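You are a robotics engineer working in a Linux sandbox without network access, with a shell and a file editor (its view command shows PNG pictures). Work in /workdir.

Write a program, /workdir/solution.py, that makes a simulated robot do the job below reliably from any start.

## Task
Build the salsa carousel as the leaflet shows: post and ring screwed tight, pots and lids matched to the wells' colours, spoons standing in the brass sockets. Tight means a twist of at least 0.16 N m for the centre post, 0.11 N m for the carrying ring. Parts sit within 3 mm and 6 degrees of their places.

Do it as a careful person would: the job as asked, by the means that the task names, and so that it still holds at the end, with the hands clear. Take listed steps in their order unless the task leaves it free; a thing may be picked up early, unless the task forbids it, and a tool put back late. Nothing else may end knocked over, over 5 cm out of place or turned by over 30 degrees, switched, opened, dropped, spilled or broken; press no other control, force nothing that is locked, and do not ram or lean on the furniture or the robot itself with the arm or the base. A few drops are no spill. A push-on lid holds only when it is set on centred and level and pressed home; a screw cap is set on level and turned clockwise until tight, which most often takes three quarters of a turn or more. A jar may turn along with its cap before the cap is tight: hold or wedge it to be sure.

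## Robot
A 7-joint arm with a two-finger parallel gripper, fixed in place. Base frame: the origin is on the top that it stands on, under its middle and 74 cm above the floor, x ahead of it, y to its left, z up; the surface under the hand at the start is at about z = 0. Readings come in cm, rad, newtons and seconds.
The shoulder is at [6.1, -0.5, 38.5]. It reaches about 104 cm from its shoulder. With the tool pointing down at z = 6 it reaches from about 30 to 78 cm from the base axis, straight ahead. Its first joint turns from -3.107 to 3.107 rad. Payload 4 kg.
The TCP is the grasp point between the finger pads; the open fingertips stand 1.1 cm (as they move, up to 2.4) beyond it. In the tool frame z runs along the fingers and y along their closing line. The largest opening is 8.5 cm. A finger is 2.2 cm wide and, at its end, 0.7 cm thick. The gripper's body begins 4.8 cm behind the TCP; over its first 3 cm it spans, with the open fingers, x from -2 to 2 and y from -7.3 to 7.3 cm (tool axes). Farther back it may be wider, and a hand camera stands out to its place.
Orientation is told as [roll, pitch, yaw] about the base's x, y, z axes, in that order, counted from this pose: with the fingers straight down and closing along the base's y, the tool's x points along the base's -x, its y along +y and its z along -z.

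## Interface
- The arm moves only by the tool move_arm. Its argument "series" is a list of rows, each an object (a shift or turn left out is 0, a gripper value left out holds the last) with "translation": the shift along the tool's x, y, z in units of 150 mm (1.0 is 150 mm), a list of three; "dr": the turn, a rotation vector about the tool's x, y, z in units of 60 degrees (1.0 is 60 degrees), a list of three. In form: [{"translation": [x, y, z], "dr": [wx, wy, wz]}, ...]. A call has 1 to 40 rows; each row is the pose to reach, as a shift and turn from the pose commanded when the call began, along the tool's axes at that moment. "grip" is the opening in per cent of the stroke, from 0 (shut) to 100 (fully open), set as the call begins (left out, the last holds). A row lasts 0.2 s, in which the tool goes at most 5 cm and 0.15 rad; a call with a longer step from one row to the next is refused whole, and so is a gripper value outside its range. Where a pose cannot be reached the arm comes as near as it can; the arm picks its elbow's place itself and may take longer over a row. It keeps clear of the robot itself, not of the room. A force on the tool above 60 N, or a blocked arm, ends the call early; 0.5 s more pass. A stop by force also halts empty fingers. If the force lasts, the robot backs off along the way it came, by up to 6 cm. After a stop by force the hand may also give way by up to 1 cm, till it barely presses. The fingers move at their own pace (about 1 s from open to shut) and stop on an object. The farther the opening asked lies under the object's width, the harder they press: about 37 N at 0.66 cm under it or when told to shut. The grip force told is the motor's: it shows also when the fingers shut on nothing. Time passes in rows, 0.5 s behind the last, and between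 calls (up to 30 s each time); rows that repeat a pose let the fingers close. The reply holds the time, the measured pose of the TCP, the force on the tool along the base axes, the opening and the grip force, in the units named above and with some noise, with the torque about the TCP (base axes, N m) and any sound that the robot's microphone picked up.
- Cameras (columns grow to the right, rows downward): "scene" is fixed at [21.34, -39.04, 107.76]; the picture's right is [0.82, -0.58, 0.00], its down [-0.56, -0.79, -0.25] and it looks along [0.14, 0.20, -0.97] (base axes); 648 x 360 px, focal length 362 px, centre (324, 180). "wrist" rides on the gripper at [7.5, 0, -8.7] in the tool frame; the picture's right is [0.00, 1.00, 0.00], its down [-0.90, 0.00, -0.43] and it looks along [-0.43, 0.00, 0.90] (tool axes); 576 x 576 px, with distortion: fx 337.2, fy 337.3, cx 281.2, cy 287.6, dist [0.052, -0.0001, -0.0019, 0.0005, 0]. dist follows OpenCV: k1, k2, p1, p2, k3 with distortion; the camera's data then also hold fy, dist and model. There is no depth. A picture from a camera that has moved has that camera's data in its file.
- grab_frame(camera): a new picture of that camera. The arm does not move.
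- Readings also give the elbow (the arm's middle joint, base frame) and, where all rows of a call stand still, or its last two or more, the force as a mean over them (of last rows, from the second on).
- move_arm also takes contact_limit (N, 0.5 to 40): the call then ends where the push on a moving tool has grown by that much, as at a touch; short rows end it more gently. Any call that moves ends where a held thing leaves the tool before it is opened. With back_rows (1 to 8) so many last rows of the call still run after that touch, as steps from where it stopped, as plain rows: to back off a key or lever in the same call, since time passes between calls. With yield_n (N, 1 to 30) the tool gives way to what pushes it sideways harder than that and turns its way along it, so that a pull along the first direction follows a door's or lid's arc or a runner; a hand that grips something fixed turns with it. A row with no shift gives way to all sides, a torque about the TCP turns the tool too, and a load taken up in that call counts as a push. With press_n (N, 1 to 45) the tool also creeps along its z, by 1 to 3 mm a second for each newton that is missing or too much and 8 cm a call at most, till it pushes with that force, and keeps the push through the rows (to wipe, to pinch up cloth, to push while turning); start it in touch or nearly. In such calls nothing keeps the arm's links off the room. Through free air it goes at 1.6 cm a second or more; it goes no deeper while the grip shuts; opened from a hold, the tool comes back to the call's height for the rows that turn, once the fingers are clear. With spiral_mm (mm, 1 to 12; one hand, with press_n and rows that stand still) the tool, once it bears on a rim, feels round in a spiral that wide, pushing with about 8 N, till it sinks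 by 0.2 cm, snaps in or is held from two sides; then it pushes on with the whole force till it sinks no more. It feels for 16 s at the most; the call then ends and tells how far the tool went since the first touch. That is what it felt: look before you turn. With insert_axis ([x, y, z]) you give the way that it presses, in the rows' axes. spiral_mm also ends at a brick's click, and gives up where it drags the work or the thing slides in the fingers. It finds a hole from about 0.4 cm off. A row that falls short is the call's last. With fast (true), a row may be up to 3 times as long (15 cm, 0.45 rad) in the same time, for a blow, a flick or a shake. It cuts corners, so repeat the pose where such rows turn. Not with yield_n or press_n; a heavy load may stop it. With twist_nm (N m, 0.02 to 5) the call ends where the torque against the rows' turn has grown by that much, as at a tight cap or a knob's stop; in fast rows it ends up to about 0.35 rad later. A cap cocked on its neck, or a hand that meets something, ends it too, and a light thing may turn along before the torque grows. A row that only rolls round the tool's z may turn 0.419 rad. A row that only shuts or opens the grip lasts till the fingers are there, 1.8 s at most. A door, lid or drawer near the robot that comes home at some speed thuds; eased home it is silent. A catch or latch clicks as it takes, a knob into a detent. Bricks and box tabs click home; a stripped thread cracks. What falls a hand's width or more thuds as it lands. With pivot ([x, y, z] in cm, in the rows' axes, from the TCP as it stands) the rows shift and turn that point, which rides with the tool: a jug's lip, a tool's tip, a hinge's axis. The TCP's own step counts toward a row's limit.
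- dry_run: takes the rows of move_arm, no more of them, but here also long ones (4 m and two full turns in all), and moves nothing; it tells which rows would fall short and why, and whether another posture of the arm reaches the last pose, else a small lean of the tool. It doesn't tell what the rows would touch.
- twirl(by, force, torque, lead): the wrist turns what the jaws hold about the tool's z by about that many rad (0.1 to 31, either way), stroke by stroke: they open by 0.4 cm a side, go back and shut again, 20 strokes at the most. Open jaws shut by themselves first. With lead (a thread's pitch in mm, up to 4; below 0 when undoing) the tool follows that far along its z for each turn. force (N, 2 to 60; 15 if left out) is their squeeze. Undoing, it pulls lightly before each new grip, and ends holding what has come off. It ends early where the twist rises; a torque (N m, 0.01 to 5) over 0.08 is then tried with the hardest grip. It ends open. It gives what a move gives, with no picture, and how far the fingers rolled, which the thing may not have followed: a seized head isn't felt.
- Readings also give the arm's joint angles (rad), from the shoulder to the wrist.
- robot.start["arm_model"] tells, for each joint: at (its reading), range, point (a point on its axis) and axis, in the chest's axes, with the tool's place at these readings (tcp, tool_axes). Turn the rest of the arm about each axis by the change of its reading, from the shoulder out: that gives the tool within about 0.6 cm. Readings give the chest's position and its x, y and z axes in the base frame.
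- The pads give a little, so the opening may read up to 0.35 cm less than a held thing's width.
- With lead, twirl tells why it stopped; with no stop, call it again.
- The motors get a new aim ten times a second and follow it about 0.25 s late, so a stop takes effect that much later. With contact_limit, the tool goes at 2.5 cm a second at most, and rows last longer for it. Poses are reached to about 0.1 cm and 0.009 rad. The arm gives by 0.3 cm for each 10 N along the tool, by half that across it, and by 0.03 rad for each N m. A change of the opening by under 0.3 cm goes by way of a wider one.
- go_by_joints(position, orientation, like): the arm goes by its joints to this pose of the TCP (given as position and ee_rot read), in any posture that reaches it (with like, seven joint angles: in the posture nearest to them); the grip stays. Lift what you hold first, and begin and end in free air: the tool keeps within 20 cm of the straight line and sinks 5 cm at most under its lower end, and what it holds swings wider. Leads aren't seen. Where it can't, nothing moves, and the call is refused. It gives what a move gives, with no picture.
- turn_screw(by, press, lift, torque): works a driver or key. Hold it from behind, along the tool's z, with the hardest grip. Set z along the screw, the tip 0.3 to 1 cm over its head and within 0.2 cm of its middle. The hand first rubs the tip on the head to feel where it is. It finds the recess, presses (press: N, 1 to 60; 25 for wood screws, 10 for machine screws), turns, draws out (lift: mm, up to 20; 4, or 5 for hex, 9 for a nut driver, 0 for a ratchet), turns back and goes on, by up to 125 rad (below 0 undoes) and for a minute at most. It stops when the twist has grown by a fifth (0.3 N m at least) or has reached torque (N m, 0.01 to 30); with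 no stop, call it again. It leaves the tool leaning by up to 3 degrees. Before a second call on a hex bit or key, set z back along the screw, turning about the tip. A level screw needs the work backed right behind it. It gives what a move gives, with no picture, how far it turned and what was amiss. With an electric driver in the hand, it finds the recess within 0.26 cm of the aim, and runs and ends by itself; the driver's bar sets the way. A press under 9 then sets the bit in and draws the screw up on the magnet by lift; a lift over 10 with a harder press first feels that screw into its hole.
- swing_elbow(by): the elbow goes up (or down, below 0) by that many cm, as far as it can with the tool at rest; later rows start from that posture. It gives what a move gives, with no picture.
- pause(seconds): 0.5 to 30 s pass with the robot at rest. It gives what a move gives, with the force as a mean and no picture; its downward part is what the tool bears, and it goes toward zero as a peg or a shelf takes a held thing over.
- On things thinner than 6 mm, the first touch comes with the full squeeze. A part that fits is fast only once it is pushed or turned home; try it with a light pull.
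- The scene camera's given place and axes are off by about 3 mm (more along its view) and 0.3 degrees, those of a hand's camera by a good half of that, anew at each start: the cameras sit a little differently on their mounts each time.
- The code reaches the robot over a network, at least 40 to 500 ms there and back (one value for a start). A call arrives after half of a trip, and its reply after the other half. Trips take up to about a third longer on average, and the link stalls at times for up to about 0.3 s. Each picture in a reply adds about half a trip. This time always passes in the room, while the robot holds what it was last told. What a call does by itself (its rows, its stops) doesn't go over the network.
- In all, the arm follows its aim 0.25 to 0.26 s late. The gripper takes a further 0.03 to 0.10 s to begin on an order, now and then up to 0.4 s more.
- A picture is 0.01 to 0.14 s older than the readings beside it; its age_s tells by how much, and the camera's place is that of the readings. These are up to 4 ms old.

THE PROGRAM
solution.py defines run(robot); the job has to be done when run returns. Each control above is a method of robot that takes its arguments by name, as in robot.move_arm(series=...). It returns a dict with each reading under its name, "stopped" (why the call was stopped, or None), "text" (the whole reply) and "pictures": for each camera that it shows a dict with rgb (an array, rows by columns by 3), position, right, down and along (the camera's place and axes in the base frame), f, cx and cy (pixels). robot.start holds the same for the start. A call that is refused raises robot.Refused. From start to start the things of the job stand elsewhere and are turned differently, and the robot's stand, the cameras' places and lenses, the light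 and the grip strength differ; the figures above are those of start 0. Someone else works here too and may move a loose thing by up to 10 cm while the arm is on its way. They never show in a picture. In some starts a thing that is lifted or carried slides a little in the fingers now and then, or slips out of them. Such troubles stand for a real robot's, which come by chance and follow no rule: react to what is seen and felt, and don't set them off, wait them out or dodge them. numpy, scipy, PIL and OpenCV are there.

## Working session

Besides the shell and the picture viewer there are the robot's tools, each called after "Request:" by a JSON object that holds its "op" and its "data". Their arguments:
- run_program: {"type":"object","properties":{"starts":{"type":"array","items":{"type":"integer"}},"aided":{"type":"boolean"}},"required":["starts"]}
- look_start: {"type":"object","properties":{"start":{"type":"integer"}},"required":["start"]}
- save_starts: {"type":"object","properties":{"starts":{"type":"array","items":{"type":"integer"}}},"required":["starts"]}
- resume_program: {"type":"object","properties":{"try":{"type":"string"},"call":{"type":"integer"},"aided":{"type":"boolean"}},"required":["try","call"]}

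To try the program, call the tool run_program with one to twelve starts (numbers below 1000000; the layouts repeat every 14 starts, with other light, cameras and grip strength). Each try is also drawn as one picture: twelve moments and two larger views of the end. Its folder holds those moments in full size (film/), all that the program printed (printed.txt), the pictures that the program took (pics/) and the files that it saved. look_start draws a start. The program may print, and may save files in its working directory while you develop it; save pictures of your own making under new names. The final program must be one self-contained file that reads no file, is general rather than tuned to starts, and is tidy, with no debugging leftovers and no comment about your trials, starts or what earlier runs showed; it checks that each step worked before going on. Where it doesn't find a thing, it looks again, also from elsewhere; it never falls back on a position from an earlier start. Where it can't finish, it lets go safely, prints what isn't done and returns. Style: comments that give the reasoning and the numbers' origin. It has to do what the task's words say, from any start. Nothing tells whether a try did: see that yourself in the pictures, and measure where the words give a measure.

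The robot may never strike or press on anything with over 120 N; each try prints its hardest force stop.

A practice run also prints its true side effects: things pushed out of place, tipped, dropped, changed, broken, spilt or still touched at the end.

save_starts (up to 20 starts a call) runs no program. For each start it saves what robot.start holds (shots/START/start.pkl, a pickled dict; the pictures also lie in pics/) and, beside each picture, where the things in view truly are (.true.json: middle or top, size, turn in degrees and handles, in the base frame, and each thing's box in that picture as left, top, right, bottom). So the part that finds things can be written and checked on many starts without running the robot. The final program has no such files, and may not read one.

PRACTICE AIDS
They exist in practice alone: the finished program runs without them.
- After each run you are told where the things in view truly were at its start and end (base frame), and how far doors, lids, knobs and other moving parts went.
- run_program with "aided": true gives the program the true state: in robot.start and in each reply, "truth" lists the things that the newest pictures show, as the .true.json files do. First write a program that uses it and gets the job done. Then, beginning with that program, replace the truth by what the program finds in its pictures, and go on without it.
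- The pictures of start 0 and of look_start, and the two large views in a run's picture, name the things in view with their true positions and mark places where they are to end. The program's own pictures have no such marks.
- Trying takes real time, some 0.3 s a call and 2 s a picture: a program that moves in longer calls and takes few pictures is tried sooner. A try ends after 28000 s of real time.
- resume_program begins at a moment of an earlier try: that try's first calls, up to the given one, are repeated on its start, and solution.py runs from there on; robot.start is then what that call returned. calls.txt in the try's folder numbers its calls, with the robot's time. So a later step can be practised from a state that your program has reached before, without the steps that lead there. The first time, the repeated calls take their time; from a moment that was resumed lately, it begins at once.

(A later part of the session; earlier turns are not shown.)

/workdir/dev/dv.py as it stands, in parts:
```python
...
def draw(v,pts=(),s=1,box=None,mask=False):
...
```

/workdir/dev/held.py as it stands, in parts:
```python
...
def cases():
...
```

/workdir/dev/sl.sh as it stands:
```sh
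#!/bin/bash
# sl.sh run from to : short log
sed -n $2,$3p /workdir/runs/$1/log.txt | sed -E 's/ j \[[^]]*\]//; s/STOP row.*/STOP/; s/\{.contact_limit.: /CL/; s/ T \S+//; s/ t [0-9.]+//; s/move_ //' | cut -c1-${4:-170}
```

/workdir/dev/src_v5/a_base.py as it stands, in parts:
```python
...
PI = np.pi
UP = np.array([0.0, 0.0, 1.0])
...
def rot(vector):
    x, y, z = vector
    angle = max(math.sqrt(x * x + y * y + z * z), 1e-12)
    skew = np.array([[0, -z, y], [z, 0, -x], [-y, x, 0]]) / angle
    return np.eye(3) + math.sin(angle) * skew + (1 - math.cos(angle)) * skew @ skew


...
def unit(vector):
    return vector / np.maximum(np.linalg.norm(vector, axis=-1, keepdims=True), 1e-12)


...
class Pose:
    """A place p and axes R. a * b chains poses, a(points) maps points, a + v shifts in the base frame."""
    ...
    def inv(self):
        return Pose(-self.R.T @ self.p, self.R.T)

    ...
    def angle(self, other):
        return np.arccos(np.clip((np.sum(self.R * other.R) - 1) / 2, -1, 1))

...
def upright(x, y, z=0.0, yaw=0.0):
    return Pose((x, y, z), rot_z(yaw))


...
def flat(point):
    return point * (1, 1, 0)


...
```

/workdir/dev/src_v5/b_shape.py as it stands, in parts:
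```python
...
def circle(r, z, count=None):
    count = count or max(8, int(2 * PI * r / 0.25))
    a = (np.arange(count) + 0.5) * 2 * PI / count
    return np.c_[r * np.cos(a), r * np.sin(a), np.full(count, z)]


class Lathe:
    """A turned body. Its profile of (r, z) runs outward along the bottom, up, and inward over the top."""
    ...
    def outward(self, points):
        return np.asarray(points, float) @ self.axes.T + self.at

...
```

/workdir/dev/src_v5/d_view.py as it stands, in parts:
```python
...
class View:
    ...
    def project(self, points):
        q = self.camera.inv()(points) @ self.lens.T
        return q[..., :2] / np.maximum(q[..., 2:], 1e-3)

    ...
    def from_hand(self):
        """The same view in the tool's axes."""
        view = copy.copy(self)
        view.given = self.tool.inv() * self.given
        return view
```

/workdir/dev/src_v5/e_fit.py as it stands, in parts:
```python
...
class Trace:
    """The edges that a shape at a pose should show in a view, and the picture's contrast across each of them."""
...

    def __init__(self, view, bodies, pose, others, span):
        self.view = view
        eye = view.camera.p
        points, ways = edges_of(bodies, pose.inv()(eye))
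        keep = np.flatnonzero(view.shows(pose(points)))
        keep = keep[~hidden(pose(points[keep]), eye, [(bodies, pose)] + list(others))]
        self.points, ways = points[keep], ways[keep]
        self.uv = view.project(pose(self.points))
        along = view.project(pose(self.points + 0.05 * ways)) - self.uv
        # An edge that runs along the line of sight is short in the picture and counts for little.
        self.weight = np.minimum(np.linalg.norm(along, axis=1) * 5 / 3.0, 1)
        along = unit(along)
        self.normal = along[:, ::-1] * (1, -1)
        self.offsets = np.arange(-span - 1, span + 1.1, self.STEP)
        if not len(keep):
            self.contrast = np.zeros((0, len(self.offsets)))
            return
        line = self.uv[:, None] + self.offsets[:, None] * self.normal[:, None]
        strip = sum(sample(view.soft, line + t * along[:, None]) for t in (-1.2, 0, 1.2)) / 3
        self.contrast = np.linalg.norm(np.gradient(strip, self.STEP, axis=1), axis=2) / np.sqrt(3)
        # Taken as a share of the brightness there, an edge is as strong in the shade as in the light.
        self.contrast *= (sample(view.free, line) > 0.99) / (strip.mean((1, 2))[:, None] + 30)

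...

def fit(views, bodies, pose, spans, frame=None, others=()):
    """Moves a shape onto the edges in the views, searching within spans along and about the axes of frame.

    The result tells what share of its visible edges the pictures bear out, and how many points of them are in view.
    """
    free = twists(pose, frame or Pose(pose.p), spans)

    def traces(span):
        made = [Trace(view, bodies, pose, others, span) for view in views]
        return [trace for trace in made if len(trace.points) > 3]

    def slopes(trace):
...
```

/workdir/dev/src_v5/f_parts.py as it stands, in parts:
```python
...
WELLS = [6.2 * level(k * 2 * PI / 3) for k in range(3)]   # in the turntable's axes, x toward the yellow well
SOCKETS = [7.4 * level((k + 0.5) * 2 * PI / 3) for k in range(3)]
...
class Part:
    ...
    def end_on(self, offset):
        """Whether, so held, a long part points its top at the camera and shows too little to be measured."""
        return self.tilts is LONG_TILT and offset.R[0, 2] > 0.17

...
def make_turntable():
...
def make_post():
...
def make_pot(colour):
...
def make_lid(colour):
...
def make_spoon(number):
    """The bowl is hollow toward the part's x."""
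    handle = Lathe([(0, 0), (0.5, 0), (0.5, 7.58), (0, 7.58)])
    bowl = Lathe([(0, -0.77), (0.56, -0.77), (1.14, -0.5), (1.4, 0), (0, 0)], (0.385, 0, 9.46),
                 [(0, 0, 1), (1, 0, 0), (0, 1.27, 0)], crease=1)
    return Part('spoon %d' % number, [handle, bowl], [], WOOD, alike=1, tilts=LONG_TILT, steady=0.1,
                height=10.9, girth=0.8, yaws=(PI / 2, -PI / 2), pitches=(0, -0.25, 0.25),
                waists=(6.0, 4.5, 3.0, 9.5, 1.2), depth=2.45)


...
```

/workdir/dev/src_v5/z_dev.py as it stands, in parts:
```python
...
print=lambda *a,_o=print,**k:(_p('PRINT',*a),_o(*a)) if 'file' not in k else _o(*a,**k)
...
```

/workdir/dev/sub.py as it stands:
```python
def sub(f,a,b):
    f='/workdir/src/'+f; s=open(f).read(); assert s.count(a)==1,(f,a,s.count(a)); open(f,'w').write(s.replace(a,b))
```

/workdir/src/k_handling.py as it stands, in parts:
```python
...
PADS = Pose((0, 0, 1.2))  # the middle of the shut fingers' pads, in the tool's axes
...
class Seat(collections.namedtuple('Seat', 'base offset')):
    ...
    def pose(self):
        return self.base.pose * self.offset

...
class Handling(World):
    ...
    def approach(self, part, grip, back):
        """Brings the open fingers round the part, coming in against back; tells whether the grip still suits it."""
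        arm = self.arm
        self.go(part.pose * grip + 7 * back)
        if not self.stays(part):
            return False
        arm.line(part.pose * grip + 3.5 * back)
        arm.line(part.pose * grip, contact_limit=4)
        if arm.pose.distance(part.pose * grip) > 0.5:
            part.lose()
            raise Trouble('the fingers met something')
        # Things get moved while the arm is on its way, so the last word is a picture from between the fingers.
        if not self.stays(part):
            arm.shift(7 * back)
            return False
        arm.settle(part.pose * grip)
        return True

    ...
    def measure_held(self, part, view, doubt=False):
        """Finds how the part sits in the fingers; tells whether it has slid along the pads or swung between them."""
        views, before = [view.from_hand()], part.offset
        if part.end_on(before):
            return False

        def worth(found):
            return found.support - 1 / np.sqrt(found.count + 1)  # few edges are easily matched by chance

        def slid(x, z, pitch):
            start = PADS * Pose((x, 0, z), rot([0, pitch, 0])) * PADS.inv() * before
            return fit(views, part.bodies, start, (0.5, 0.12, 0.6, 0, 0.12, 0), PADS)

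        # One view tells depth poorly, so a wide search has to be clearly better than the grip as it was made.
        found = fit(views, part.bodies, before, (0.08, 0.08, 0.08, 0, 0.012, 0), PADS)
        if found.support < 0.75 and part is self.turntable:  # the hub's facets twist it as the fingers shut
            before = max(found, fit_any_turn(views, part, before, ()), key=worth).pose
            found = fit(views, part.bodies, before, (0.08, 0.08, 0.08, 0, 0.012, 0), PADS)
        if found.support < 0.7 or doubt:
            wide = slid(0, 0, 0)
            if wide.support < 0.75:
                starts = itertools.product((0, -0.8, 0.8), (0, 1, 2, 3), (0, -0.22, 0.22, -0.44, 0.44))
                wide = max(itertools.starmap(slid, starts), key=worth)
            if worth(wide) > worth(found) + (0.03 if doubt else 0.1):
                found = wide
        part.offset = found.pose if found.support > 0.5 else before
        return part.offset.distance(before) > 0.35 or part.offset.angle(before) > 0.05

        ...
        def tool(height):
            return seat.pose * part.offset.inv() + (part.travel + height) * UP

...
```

View /workdir/dev/z.png

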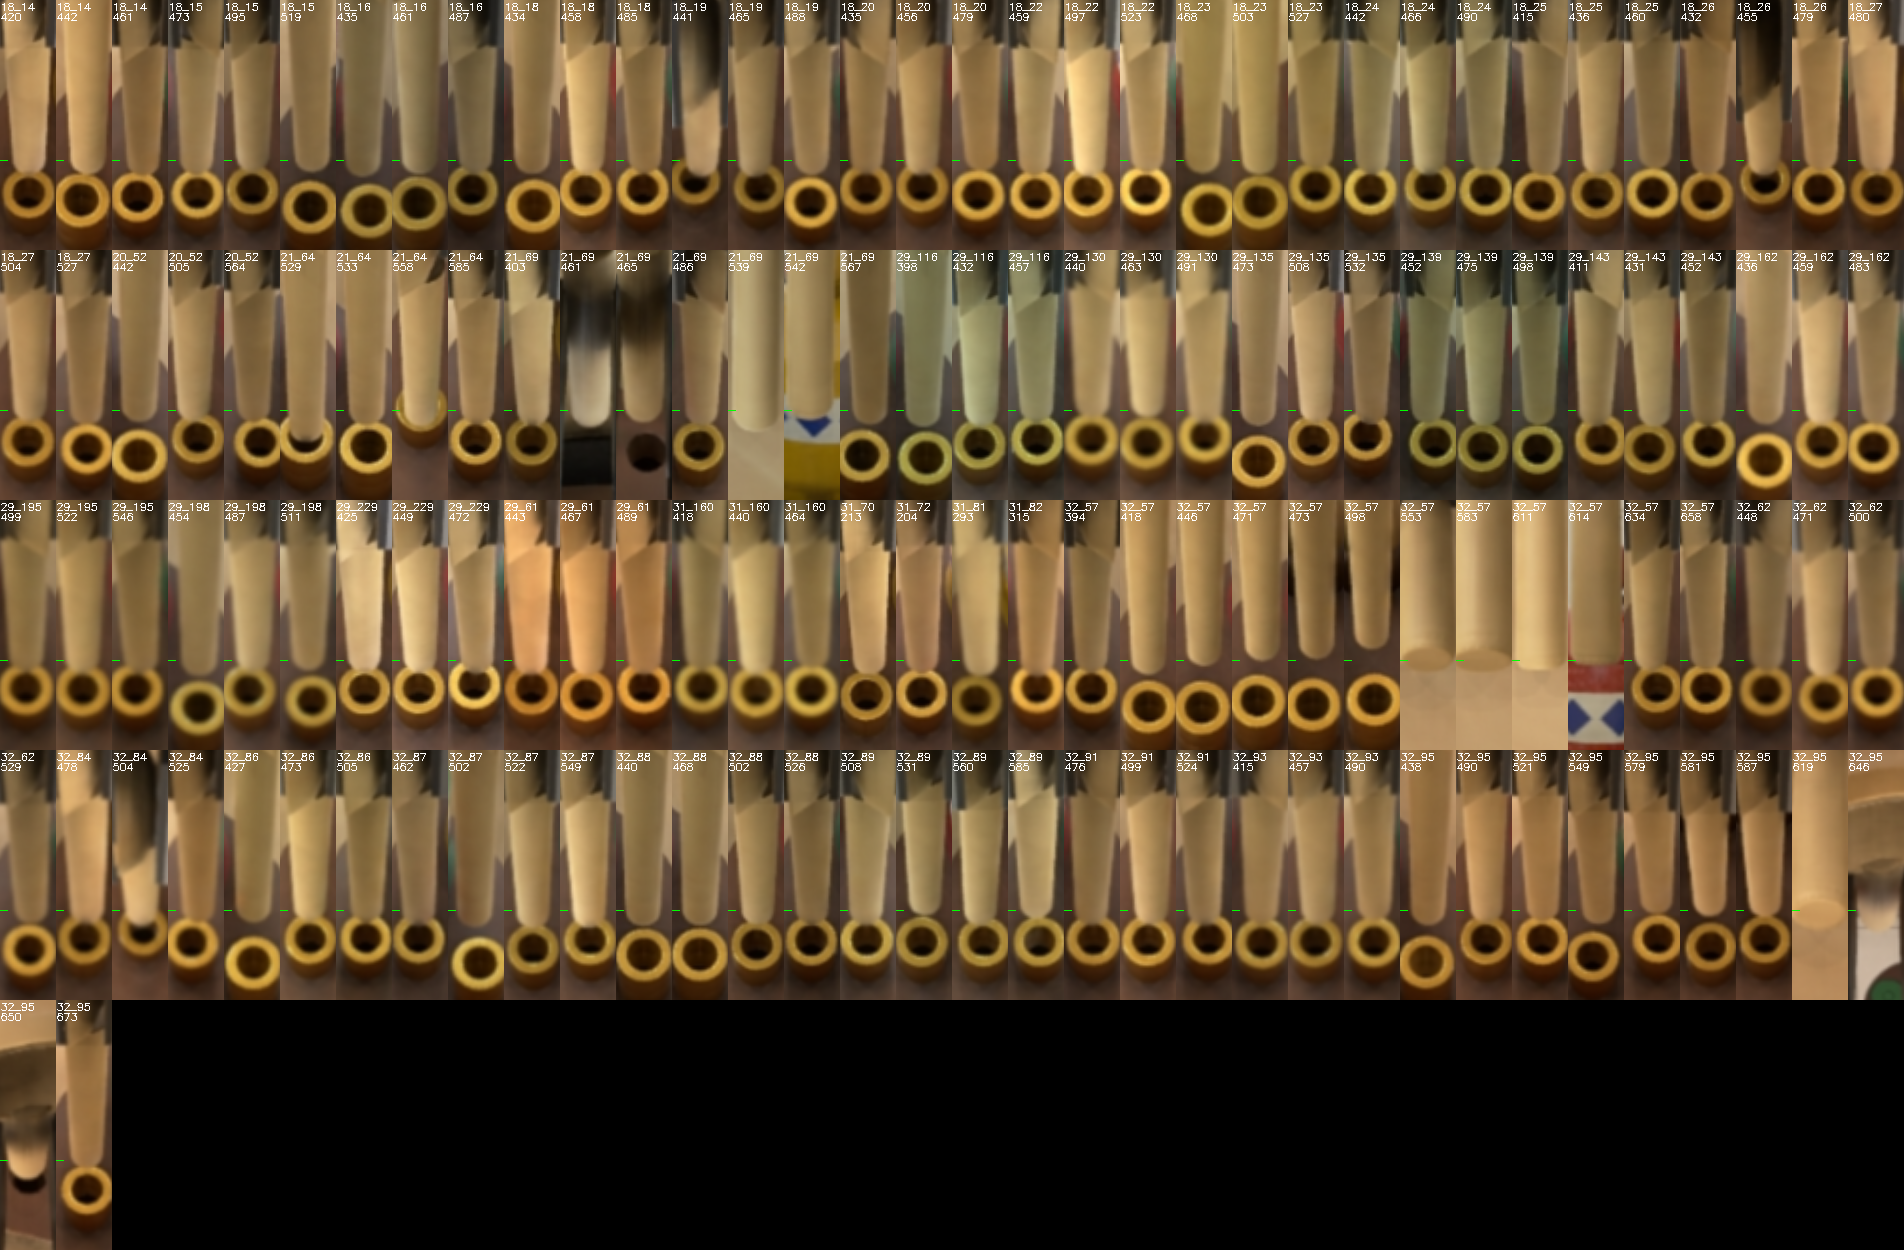

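```bash
cd /workdir/dev; cat > t27.py <<'E'
from held import *
import time
C=[v for v in cases()]
part=make_spoon(1)
class Dense(Mark):
    def __init__(s,r,z,count): super().__init__(r,z); s.count=count
    def edges(s,eye):
        ring=circle(*s.profile[1],s.count); return s.outward(ring),unit(np.cross(UP,ring))
def measure(view,before,doubt,bodies,sw):
    views=[view.from_hand()]
    def worth(f): return f.support-1/np.sqrt(f.count+1)
    def slid(x,z,pitch):
        start=PADS*Pose((x,0,z),rot([0,pitch,0]))*PADS.inv()*before
        return fit(views,bodies,start,(0.5,0.12,0.6,0,0.12,0),PADS)
    found=fit(views,bodies,before,(0.08,0.08,0.08,0,sw,0),PADS); s0=found.support
    if doubt:
        wide=slid(0,0,0)
        if worth(wide)>worth(found)+0.03: found=wide
    return found,s0
top=[v for v in C if v.k==0 and 'set_in' in v.tag and v.width<0.9 and v.slid=='False']
print(len(top))
for name,bodies,sw in (('old',part.bodies,0.012),('tip60',part.bodies+[Dense(0.5,0,60)],0.04),('tip60+top',part.bodies+[Dense(0.5,0,60),Dense(0.5,7.58,40)],0.04)):
  for doubt in (0,1):
    R=[]
    for v in top:
        pitch=round(np.arcsin(v.logged.R[0,2])/0.25)*0.25
        g=min(part.grips,key=lambda g:g.inv().angle(v.logged)).inv()
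        f,s0=measure(v,g,doubt,bodies,sw)
        R.append([pitch,f.support,f.count,*(f.pose.p-g.p),*(f.pose((0,0,5.4))-v.c)])
    R=np.array(R)
    for p in (0,-0.25,0.25):
        r=R[R[:,0]==p]; print(name,doubt,p,len(r),'sup min %.2f mean %.2f n %.0f'%(r[:,1].min(),r[:,1].mean(),r[:,2].mean()),'tip',r[:,3:6].mean(0).round(2),r[:,3:6].std(0).round(2),'mid err',r[:,6:].mean(0).round(2),r[:,6:].std(0).round(2))
E
OMP_NUM_THREADS=1 python t27.py
```

```text
112
old 0 0 91 sup min 0.72 mean 0.89 n 46 tip [-0.02 -0.02 -0.  ] [0.08 0.05 0.03] mid err [ 0.01 -0.01 -0.02] [0.09 0.04 0.08]
old 0 -0.25 18 sup min 0.64 mean 0.82 n 73 tip [-0.08  0.02  0.01] [0.07 0.07 0.04] mid err [-0.06  0.01  0.01] [0.07 0.05 0.07]
old 0 0.25 3 sup min 0.55 mean 0.73 n 18 tip [-0.05  0.01 -0.01] [0.02 0.05 0.01] mid err [-0.06  0.08  0.03] [0.01 0.04 0.04]
old 1 0 91 sup min 0.76 mean 0.91 n 45 tip [-0.05 -0.03 -0.  ] [0.14 0.05 0.1 ] mid err [-0.01 -0.01 -0.01] [0.08 0.04 0.12]
old 1 -0.25 18 sup min 0.73 mean 0.83 n 72 tip [-0.13  0.02  0.03] [0.1  0.07 0.14] mid err [-0.08  0.01  0.03] [0.08 0.05 0.15]
old 1 0.25 3 sup min 0.88 mean 0.91 n 17 tip [-0.2  -0.01  0.29] [0.06 0.04 0.13] mid err [-0.25  0.06  0.32] [0.08 0.03 0.13]
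tip60 0 0 91 sup min 0.64 mean 0.90 n 81 tip [-0.08 -0.03 -0.01] [0.11 0.05 0.04] mid err [-0.01 -0.01 -0.02] [0.06 0.04 0.08]
tip60 0 -0.25 18 sup min 0.79 mean 0.87 n 108 tip [-0.15  0.02  0.03] [0.08 0.08 0.03] mid err [-0.08  0.01  0.02] [0.05 0.05 0.07]
tip60 0 0.25 3 sup min 0.86 mean 0.90 n 52 tip [-0.06 -0.03  0.01] [0.01 0.04 0.01] mid err [-0.08  0.04  0.05] [0.01 0.03 0.02]
tip60 1 0 91 sup min 0.73 mean 0.90 n 81 tip [-0.08 -0.03 -0.02] [0.11 0.05 0.08] mid err [-0.01 -0.01 -0.03] [0.07 0.04 0.11]
tip60 1 -0.25 18 sup min 0.82 mean 0.88 n 108 tip [-0.15  0.02  0.03] [0.08 0.08 0.05] mid err [-0.1   0.01  0.02] [0.07 0.05 0.09]
tip60 1 0.25 3 sup min 0.90 mean 0.92 n 52 tip [-0.04 -0.03 -0.05] [0.12 0.04 0.25] mid err [-0.08  0.04 -0.01] [0.12 0.03 0.25]
tip60+top 0 0 91 sup min 0.64 mean 0.86 n 86 tip [-0.07 -0.03 -0.01] [0.11 0.05 0.03] mid err [-0.01 -0.01 -0.02] [0.06 0.04 0.08]
tip60+top 0 -0.25 18 sup min 0.71 mean 0.81 n 124 tip [-0.15  0.02  0.02] [0.09 0.07 0.05] mid err [-0.08  0.01  0.01] [0.05 0.05 0.08]
tip60+top 0 0.25 3 sup min 0.84 mean 0.89 n 53 tip [-0.06 -0.03  0.01] [0.01 0.04 0.02] mid err [-0.08  0.04  0.05] [0.01 0.03 0.01]
tip60+top 1 0 91 sup min 0.70 mean 0.88 n 86 tip [-0.07 -0.03 -0.04] [0.11 0.05 0.12] mid err [-0.02 -0.01 -0.05] [0.08 0.04 0.13]
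tip60+top 1 -0.25 18 sup min 0.72 mean 0.83 n 122 tip [-0.14  0.02 -0.03] [0.1  0.08 0.15] mid err [-0.09  0.01 -0.03] [0.08 0.05 0.15]
tip60+top 1 0.25 3 sup min 0.88 mean 0.91 n 52 tip [ 0.   -0.03 -0.12] [0.08 0.04 0.19] mid err [-0.03  0.04 -0.09] [0.06 0.03 0.18]
```

```bash
cd /workdir/dev; sed -n '1,/^top=/p' t27.py > t28.py; cat >> t28.py <<'E'
T=make_turntable(); R=[]
pots=[make_pot('red'),make_lid('red'),make_post()]
for v in top:
    pitch=round(np.arcsin(v.logged.R[0,2])/0.25)*0.25
    g=min(part.grips,key=lambda g:g.inv().angle(v.logged)).inv()
    f,s0=measure(v,g,0,part.bodies+[Dense(0.5,0,60)],0.04)
    t=[t for t in v.truth if t['name']=='turntable']
    if not t: continue
    t=t[0]; P=upright(*t['centre'][:2],2.8,np.radians(t['yaw'])+PI/2)
    others=[(pots[0].bodies,P*Pose(w+0.8*UP)) for w in WELLS]+[(pots[1].bodies,P*Pose(w+5.4*UP)) for w in WELLS]+[(pots[2].bodies,P*Pose(3.7*UP)),(part.bodies,v.tool*f.pose)]
    Q=fit([v],T.bodies,P,(0.6,0.6,0,0,0,0.08),Pose(P(T.middle)),others).pose
    k=min(SOCKETS,key=lambda k:np.linalg.norm(flat(P(k)-v.tool.p))); x=unit(flat(v.tool.R[:,0])); y=np.cross(x,UP)
    sock=[b for b in T.bodies[-3:] if np.allclose(b.at,k)]
    S=fit([v],sock,Q,(0.25,0.25,0,0,0,0),None,others+[(T.bodies[:1],Q)])
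    tip=v.tool(f.pose.p); true=np.array(v.t['centre'])
    R.append([pitch,v.t['tilt'],(tip-true)@x,(Q(k)-P(k))@x,(S.pose(k)-P(k))@x,(S.pose(k)-Q(k))@x,(tip-true)@y,(Q(k)-P(k))@y,(S.pose(k)-Q(k))@y,(v.tool(g.p)-true)@x,S.support])
R=np.array(R); np.set_printoptions(linewidth=200,suppress=True)
print('x: tip, table sock, own sock, own-table | y: tip, table sock, own-table | nominal tip x, support')
for p in (0,-0.25,0.25):
  for tl in (0,1):
    r=R[(R[:,0]==p)&(R[:,1]==tl)]
    if len(r): print(p,tl,len(r),r[:,2:].mean(0).round(2),r[:,2:].std(0).round(2),'rel %.2f %.2f'%(np.std(r[:,2]-r[:,3]),np.std(r[:,2]-r[:,4])))
E
OMP_NUM_THREADS=1 python t28.py
```

```text
x: tip, table sock, own sock, own-table | y: tip, table sock, own-table | nominal tip x, support
0 0 67 [-0.04 -0.01  0.    0.01 -0.01 -0.01  0.    0.05  0.93] [0.07 0.06 0.06 0.01 0.04 0.04 0.01 0.11 0.03] rel 0.09 0.09
0 1 23 [-0.06 -0.    0.01  0.01 -0.01 -0.01  0.01 -0.03  0.92] [0.04 0.05 0.05 0.02 0.05 0.04 0.01 0.07 0.04] rel 0.06 0.06
-0.25 0 8 [-0.14 -0.   -0.01 -0.01  0.03  0.03 -0.   -0.    0.93] [0.04 0.06 0.07 0.01 0.05 0.04 0.01 0.05 0.03] rel 0.07 0.07
-0.25 1 10 [-0.15 -0.01 -0.02 -0.01  0.    0.   -0.    0.01  0.93] [0.05 0.07 0.07 0.01 0.07 0.05 0.01 0.1  0.02] rel 0.07 0.06
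0.25 0 3 [-0.08 -0.05 -0.03  0.02  0.04 -0.02  0.02 -0.02  0.95] [0.   0.03 0.04 0.01 0.05 0.02 0.   0.01 0.05] rel 0.03 0.04
```

```bash
cd /workdir/dev; sed -n '1,/^top=/p' t27.py > t29.py; cat >> t29.py <<'E'
ims=[]
sel=[v for v in top if v.logged.R[0,2]<-0.15][:10:2]+[v for v in top if abs(v.logged.R[0,2])<0.1][:50:10]
for v in sel:
    g=min(part.grips,key=lambda g:g.inv().angle(v.logged)).inv(); B=part.bodies+[Dense(0.5,0,60)]
    f,s0=measure(v,g,0,B,0.04); h=v.from_hand()
    c=np.int32(h.project(g.p))
    ims.append(draw(v,[(Trace(h,B,f.pose,(),1).uv,(0,255,0)),(Trace(h,[Dense(0.5,0,20)],Pose(v.c+v.tool.R.T@(-5.4*UP),g.R),(),1).uv,(255,0,0))],s=9,box=(c[0]-20,c[1]-30,c[0]+20,c[1]+30)))
cv2.imwrite('z.png',np.vstack([np.hstack(ims[:5]),np.hstack(ims[5:10])]))
E
OMP_NUM_THREADS=1 python t29.py
```

```text
(no output)
```

View /workdir/dev/z.png

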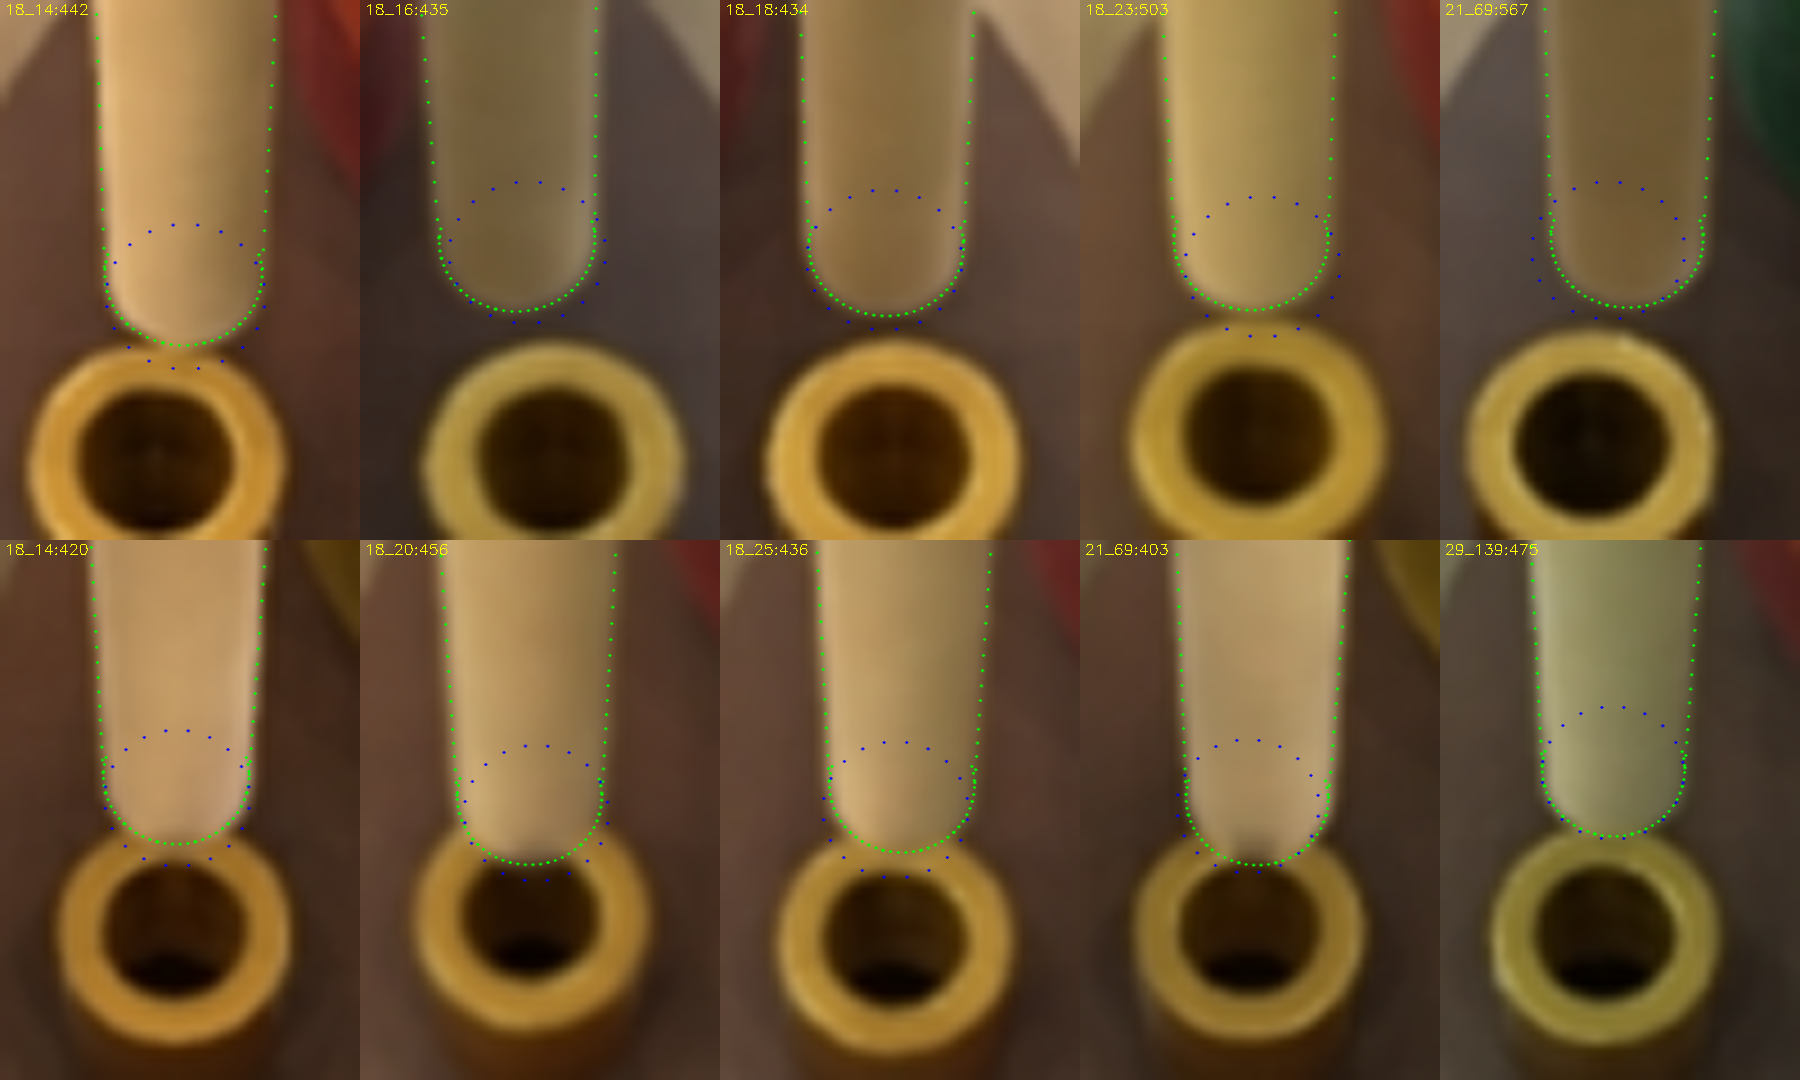

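```bash
cd /workdir/dev; sed -n '1,/^top=/p' t27.py > t29.py; cat >> t29.py <<'E'
ims=[]
sel=[v for v in C if v.name in('32_57:553','32_57:611','32_57:614','21_69:542','21_69:539')]
for v in sel:
    h=v.from_hand(); c=np.int32(h.project(v.logged.p)); print(v.name,v.logged.p,v.logged.R[:,2],v.logged((0,0,5.4))-v.c)
    ims.append(draw(v,[],s=8,box=(c[0]-22,c[1]-25,c[0]+22,c[1]+35)))
cv2.imwrite('z.png',np.hstack(ims))
E
OMP_NUM_THREADS=1 python t29.py
```

```text
21_69:539 [7.83 0.11 6.53] [-0.88690555  0.         -0.4619508 ] [-0.10312975 -0.02460113 -0.12624721]
21_69:542 [7.88 0.1  6.41] [-0.89038963  0.         -0.45519919] [-0.10434511 -0.05708622 -0.16027899]
32_57:553 [ 4.21 -0.05  1.56] [-0.99951985 -0.          0.03098512] [-0.2155686  -0.08439941 -0.82647099]
32_57:611 [ 5.25 -0.05  4.23] [-0.92702132 -0.         -0.37500863] [-0.02559799 -0.0442299  -0.34844389]
32_57:614 [ 5.25 -0.06  4.27] [-0.92463669 -0.         -0.38085036] [-0.0260088  -0.04445318 -0.35894218]
```

View /workdir/dev/z.png

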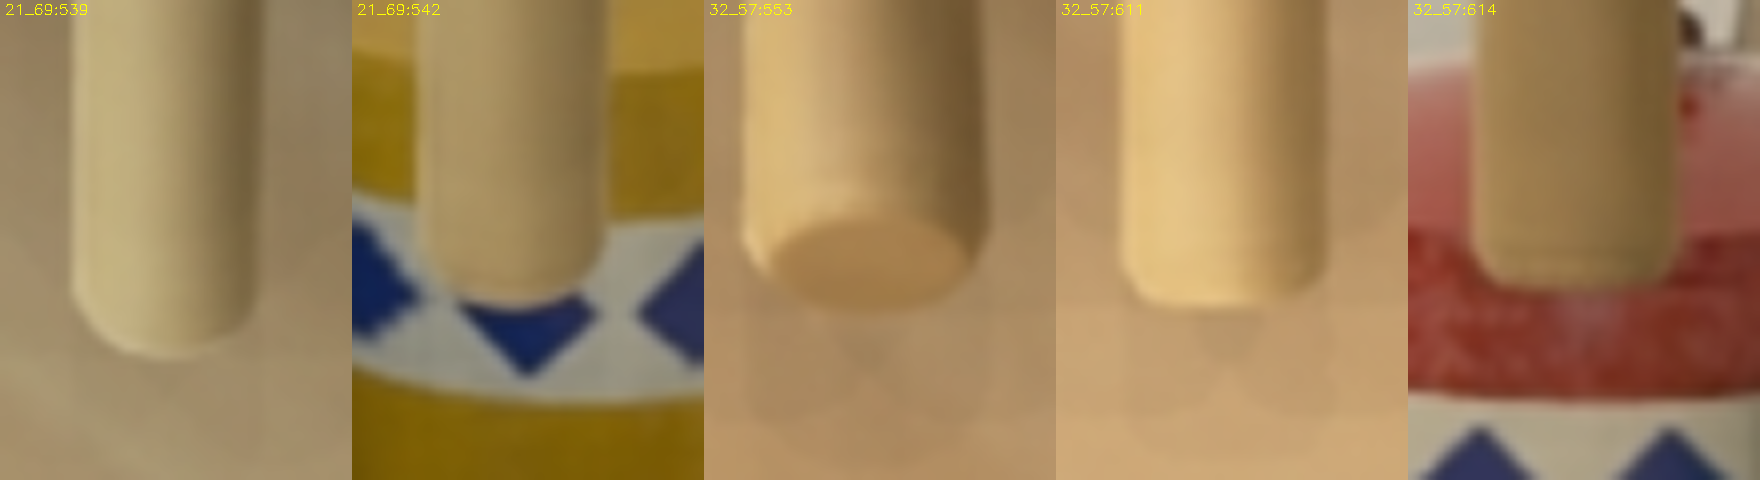

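```bash
cd /workdir; dev/sl.sh 032_start84 124 150 | grep -v -E '^  c [0-9]+ ([0-9]+  \[)'; grep -h "measure_held centre post" runs/0{18,29,32}_*/log.txt | cut -c28-190 | awk '{print $1,$2,$3,$4}' | tr '\n' ';'; echo; dev/sl.sh 032_start89 472 530 | grep -E -v '^  c [0-9]+ (look|[0-9]+  \[)'
```

```text
  c 82 1 {'grip': 0.0} [45.87,6.9,7.25] [0.0,0.0,-2.88] F [0.1,0.4,-0.0] w 2.8  
LIFT centre post
SET_IN centre post
  c 86 look
  measure_held centre post True 0.45/93 0.60/94 0.40/124 (62 fits)  [36.02,-5.88,10.05] err [0.03,0.02,0.02] tilt 0.2/1 hand [0.04,0.04,7.99][0.001,0.0,-1.0] 
PRINT centre post: it has slid in the fingers
RECOVER 
PUT_DOWN centre post
  c 87 look
  measure_held centre post False 0.55/95 0.58/95 0.30/136 (62 fits)  [36.02,-5.83,10.04] err [0.04,0.06,0.01] tilt 0.2/1 hand [0.06,0.04,7.98][-0.002,0.0,-1.0] 
  c 92 12 CL4} [29.0,-20.92,7.98] [0.0,0.0,1.18] F [-0.7,-0.5,0.1] w 2.77 STOP
LET_GO centre post
  c 93 1 {'grip': 44.4} [29.0,-20.91,7.98] [0.0,0.0,1.18] F [-0.2,-0.2,0.1] w 3.78  
LOCATE centre post
  c 97 look
  c 99 look
False 0.86/93 [36.04,-5.79,10.72] err;False 0.86/92 [29.43,25.01,10.82] err;False 0.83/95 [31.63,23.61,10.92] err;False 0.82/93 [30.08,26.48,10.89] err;False 0.77/94 [28.91,24.43,10.81] err;False 0.86/92 [30.5,23.59,10.85] err;False 0.78/93 [29.21,23.76,10.76] err;False 0.88/92 [29.48,24.75,10.74] err;False 0.90/95 [31.83,27.36,10.94] err;False 0.89/93 [29.18,25.34,10.8] err;False 0.88/93 [29.8,26.05,10.76] err;False 0.86/96 [27.73,27.93,10.82] err;False 0.94/89 [30.23,26.6,10.85] err;False 0.80/91 [30.19,26.62,10.85] err;False 0.93/91 [29.31,24.84,10.8] err;False 0.85/93 [27.83,28.06,10.76] err;False 0.83/93 [29.05,24.32,10.83] err;False 0.86/92 [29.44,23.88,10.69] err;False 0.82/96 [27.79,27.7,10.79] err;False 0.78/93 [31.56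,23.85,10.72] err;False 0.78/92 [28.84,24.41,10.8] err;False 0.79/96 [28.75,24.47,10.86] err;False 0.82/90 [30.54,23.58,10.87] err;False 0.88/92 [29.43,24.85,10.8] err;False 0.82/91 [30.61,23.72,10.79] err;True 0.45/93 0.60/94 0.40/124;False 0.55/95 0.58/95 0.30/136;False 0.77/92 [35.95,-5.78,10.77] err;False 0.81/95 [31.58,24.0,10.84] err;False 0.88/97 [29.34,24.46,10.88] err;False 0.89/88 [30.37,26.64,10.87] err;False 0.93/91 [22.16,23.72,10.79] err;False 0.82/95 [28.75,24.98,10.8] err;False 0.83/90 [29.77,24.82,10.86] err;False 0.74/93 [28.95,25.38,10.83] err;False 0.84/92 [29.74,26.3,10.78] err;
  measure_held red pot False 0.81/188  [16.14,22.2,7.29] err [0.03,0.0,0.12] tilt 0.2/0 hand [0.03,0.02,4.52][-0.004,-0.0,-1.0] 
  c 369 12 CL4} [37.06,29.97,4.61] [0.0,-0.01,2.75] F [0.2,-0.2,1.0] w 5.96 STOP
LET_GO red pot
  c 370 1 {'grip': 81.9} [37.08,30.1,4.58] [0.0,-0.01,2.75] F [0.2,-0.0,-0.0] w 7.0  
LOCATE red pot
  search red pot  0.78/940 0.91/800 0.75/942 (29 fits) worth 0.79 at [37.09,29.95,2.63] tilt 0    
  locate red pot    [37.09,29.95,0.0] err [-0.01,-0.05,0.03] tilt 0.0/0  
  c 381 swing 0 {'by': 2.9} [34.51,30.23,23.91] [0.0,-0.0,-0.12] F [-0.5,-0.2,-0.5] w 7.0  
  confirm turntable  0.95/608  [22.1,23.77,2.8] err [0.0,-0.03,0.03] yaw -0.0 tilt 0.0/0  
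TAKE red pot
  c 384 1 {'grip': 90.6} [19.98,24.95,23.81] [-0.0,-0.0,-0.51] F [0.2,-0.2,0.2] w 7.72  
  confirm red pot  0.89/254  [37.11,29.97,0.0] err [0.01,-0.03,0.03] tilt 0.0/0  
  c 389 2 CL4} [37.13,30.0,4.59] [0.0,0.0,-2.28] F [-0.4,0.6,-0.5] w 7.72  
  confirm red pot  0.77/280  [37.1,29.99,0.0] err [-0.0,-0.01,0.03] tilt 0.0/0  
  c 392 1 {'grip': 0.0} [37.12,30.07,4.71] [0.0,0.0,-2.28] F [0.1,-0.2,0.4] w 5.99  
LIFT red pot
SET_IN red pot
  measure_held red pot False 0.82/194  [16.22,22.17,7.33] err [0.04,0.08,0.06] tilt 0.4/0 hand [-0.05,0.03,4.65][-0.003,0.0,-1.0] 
  confirm turntable  0.85/361  [22.14,23.8,2.8] err [0.04,-0.0,0.03] yaw -0.0 tilt 0.0/0  
  c 398 2 CL5} [16.14,22.22,9.51] [0.0,-0.0,-0.26] F [-0.6,-1.2,-0.8] w 5.99  
  c 401 5 CL5} [16.02,22.22,8.31] [-0.0,-0.0,-0.26] F [0.2,0.4,1.0] w 5.99 STOP
LET_GO red pot
  c 402 1 {'grip': 82.2} [16.02,22.22,8.3] [-0.0,-0.0,-0.26] F [-0.1,0.0,-0.0] w 6.99  
VERIFY red pot
  confirm turntable  0.88/520  [22.15,23.79,2.8] err [0.05,-0.01,0.03] yaw 0.0 tilt 0.0/0  
  seated red pot True 0.90/260 misfit 0.54 off [-0.01,-0.12,0.11] [16.17,22.19,3.6] err [0.07,-0.01,0.03] tilt 0.0/0  
TAKE green pot
  c 405 1 {'grip': 90.6} [15.97,22.1,14.13] [-0.0,-0.0,-0.26] F [0.4,0.2,-0.2] w 7.72  
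```

```bash
cd /workdir; cat > /tmp/e.py <<'E'
import sys; sys.path.insert(0,'/workdir/dev')
from sub import sub
sub('f_parts.py','Lathe([(0, 0), (0.5, 0), (0.5, 7.58), (0, 7.58)])','Lathe([(0, 0), (0.39, 0), (0.5, 0.22), (0.5, 7.58), (0, 7.58)])')
sub('e_fit.py','def __init__(self, view, bodies, pose, others, span):','def __init__(self, view, bodies, pose, others, span, stress=1):')
sub('e_fit.py','''        self.weight = np.minimum(np.linalg.norm(along, axis=1) * 5 / 3.0, 1)
''','''        self.weight = np.minimum(np.linalg.norm(along, axis=1) * 5 / 3.0, 1)
        self.weight[self.points[:, 2] < 0.25] *= stress
''')
sub('e_fit.py','''def fit(views, bodies, pose, spans, frame=None, others=()):
    """Moves a shape onto the edges in the views, searching within spans along and about the axes of frame.

''','''def fit(views, bodies, pose, spans, frame=None, others=(), stress=1):
    """Moves a shape onto the edges in the views, searching within spans along and about the axes of frame.

    The edges of its lower end count stress times.
''')
sub('e_fit.py','Trace(view, bodies, pose, others, span) for','Trace(view, bodies, pose, others, span, stress) for')
sub('k_handling.py','''            return False

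        def worth(found):
            return found.support - 1''','''            return False
        # A spoon that hangs by its bowl swings at a touch, and only the short edge at its tip shows that.
        stress, sway = (5, 0.1) if part in self.spoons and before.tilt > 2.5 else (1, 0.012)

        def worth(found):
            return found.support - 1''')
sub('k_handling.py','''        def slid(x, z, pitch):
''','''        def unmoved():
            return fit(views, part.bodies, before, (0.08, 0.08, 0.08, 0, sway, 0), PADS, stress=stress)

        def slid(x, z, pitch):
''')
sub('k_handling.py','(0.5, 0.12, 0.6, 0, 0.12, 0), PADS)','(0.5, 0.12, 0.6, 0, 0.12, 0), PADS, stress=stress)')
sub('k_handling.py','''        found = fit(views, part.bodies, before, (0.08, 0.08, 0.08, 0, 0.012, 0), PADS)
        if found.support < 0.75 and''','''        found = unmoved()
        if found.support < 0.75 and''')
sub('k_handling.py','''            found = fit(views, part.bodies, before, (0.08, 0.08, 0.08, 0, 0.012, 0), PADS)
''','''            found = unmoved()
''')
E
python /tmp/e.py; cd dev; cat > t30.py <<'E'
from held import *
C=cases(); part=make_spoon(1)
class H(Handling):
    def __init__(s): s.spoons=[part]; s.turntable=None
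h=H(); np.set_printoptions(linewidth=200,suppress=True)
top=[v for v in C if v.k==0 and 'set_in' in v.tag and v.width<0.9 and v.slid=='False' and v.logged.R[0,2]<0.15][::2]
for s,sw,doubt in ((0,0,0),(0,0,1),(0,0.06,0),(0,-0.06,0),(0.5,0,0),(1.0,0,0),(1.0,0,1),(0.5,-0.2,0)):
    R=[]
    for v in top:
        g=min(part.grips,key=lambda g:g.inv().angle(v.logged)).inv()
        part.offset=PADS*Pose(R=rot([0,sw,0]))*PADS.inv()*g*Pose(s*UP)
        if part.end_on(part.offset): part.offset=PADS*Pose(R=rot([0,-sw,0]))*PADS.inv()*g*Pose(s*UP)
        r=h.measure_held(part,v,doubt); e=v.tool(part.offset.p)-v.t['centre']+5.4*UP; x=unit(flat(v.tool.R[:,0]))
        # touch, then again
        part.offset=v.tool.inv()*(v.tool*part.offset+(-e[2])*UP); h.measure_held(part,v,False); e2=v.tool(part.offset.p)-v.t['centre']+5.4*UP
        R.append([r,e@x,e[2],e2@x,e2[2]])
    R=np.array(R); print(s,sw,doubt,'mean',R.mean(0).round(2),'std',R[:,1:].std(0).round(2),'max',abs(R[:,1:]).max(0).round(2))
print()
for v in C:
    if v.name in ('32_57:418','32_95:521','21_64:529','21_64:558'): part.offset=min(part.grips,key=lambda g:g.inv().angle(v.logged)).inv(); on=1
    if v.name.split(':')[0] in('32_57','32_95','21_64') and v.name.split(':')[1] in '418 446 471 473 498 521 549 579 581 587 529 533 558'.split():
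        r=h.measure_held(part,v,v.k>0); P=v.tool*part.offset; print(v.name,r,(P((0,0,5.4))-v.t['centre']).round(2),'tilt %.1f'%np.degrees(P.tilt),v.t['tilt'],part.offset.p.round(2))
E
OMP_NUM_THREADS=1 python t30.py
```

```text
0 0 0 mean [0.   0.02 0.01 0.02 0.  ] std [0.08 0.09 0.07 0.03] max [0.23 0.35 0.22 0.07]
0 0 1 mean [ 0.05  0.01 -0.    0.02 -0.  ] std [0.07 0.11 0.07 0.03] max [0.21 0.39 0.23 0.08]
0 0.06 0 mean [ 0.95  0.09  0.    0.06 -0.04] std [0.25 0.11 0.27 0.3 ] max [1.21 0.4  1.22 2.2 ]
0 -0.06 0 mean [1.   0.   0.01 0.02 0.01] std [0.06 0.09 0.06 0.03] max [0.17 0.35 0.2  0.1 ]
0.5 0 0 mean [ 0.05  0.19  0.5   0.07 -0.01] std [0.06 0.1  0.2  0.15] max [0.34 0.9  0.96 1.09]
1.0 0 0 mean [ 0.47  0.37  1.    0.05 -0.  ] std [0.08 0.1  0.19 0.07] max [0.55 1.36 0.97 0.42]
1.0 0 1 mean [0.62 0.3  0.81 0.01 0.  ] std [0.12 0.3  0.07 0.07] max [0.51 1.36 0.24 0.42]
0.5 -0.2 0 mean [ 1.    0.38 -0.1   0.45 -0.03] std [0.62 0.55 0.56 0.09] max [1.43 2.22 1.43 0.51]

21_64:529 True [-0.03 -0.02  0.58] tilt 4.7 5 [ 3.48  0.06 10.27]
21_64:533 True [-0.09  0.04  0.22] tilt 1.5 0 [ 3.74 -0.07 10.54]
21_64:558 True [ 0.06 -0.01  0.62] tilt 0.3 5 [ 0.76 -0.01 10.51]
32_57:418 False [-0.04 -0.    0.08] tilt 0.5 0 [ 2.71 -0.06 10.48]
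32_57:446 False [-0.04  0.03 -0.03] tilt 1.2 1 [ 2.42 -0.07 10.5 ]
32_57:471 False [-0.05  0.13 -0.07] tilt 2.2 3 [ 2.25 -0.14 10.5 ]
32_57:473 False [-0.14  0.04 -0.03] tilt 2.3 3 [ 2.21 -0.1  10.48]
32_57:498 True [ 0.04 -0.02  0.07] tilt 5.4 5 [ 1.89 -0.06 10.38]
32_95:521 False [-0.06  0.   -0.03] tilt 0.4 1 [-0.14 -0.1  10.83]
32_95:549 True [-0.13 -0.01 -0.09] tilt 3.1 3 [-0.55 -0.15 10.83]
32_95:579 True [-0.13 -0.04 -0.06] tilt 3.4 3 [-0.91 -0.22 10.79]
32_95:581 False [-0.08  0.1  -0.09] tilt 3.2 3 [-0.89 -0.12 10.78]
32_95:587 False [-0.07  0.02 -0.01] tilt 2.2 2 [-0.79 -0.07 10.75]
```

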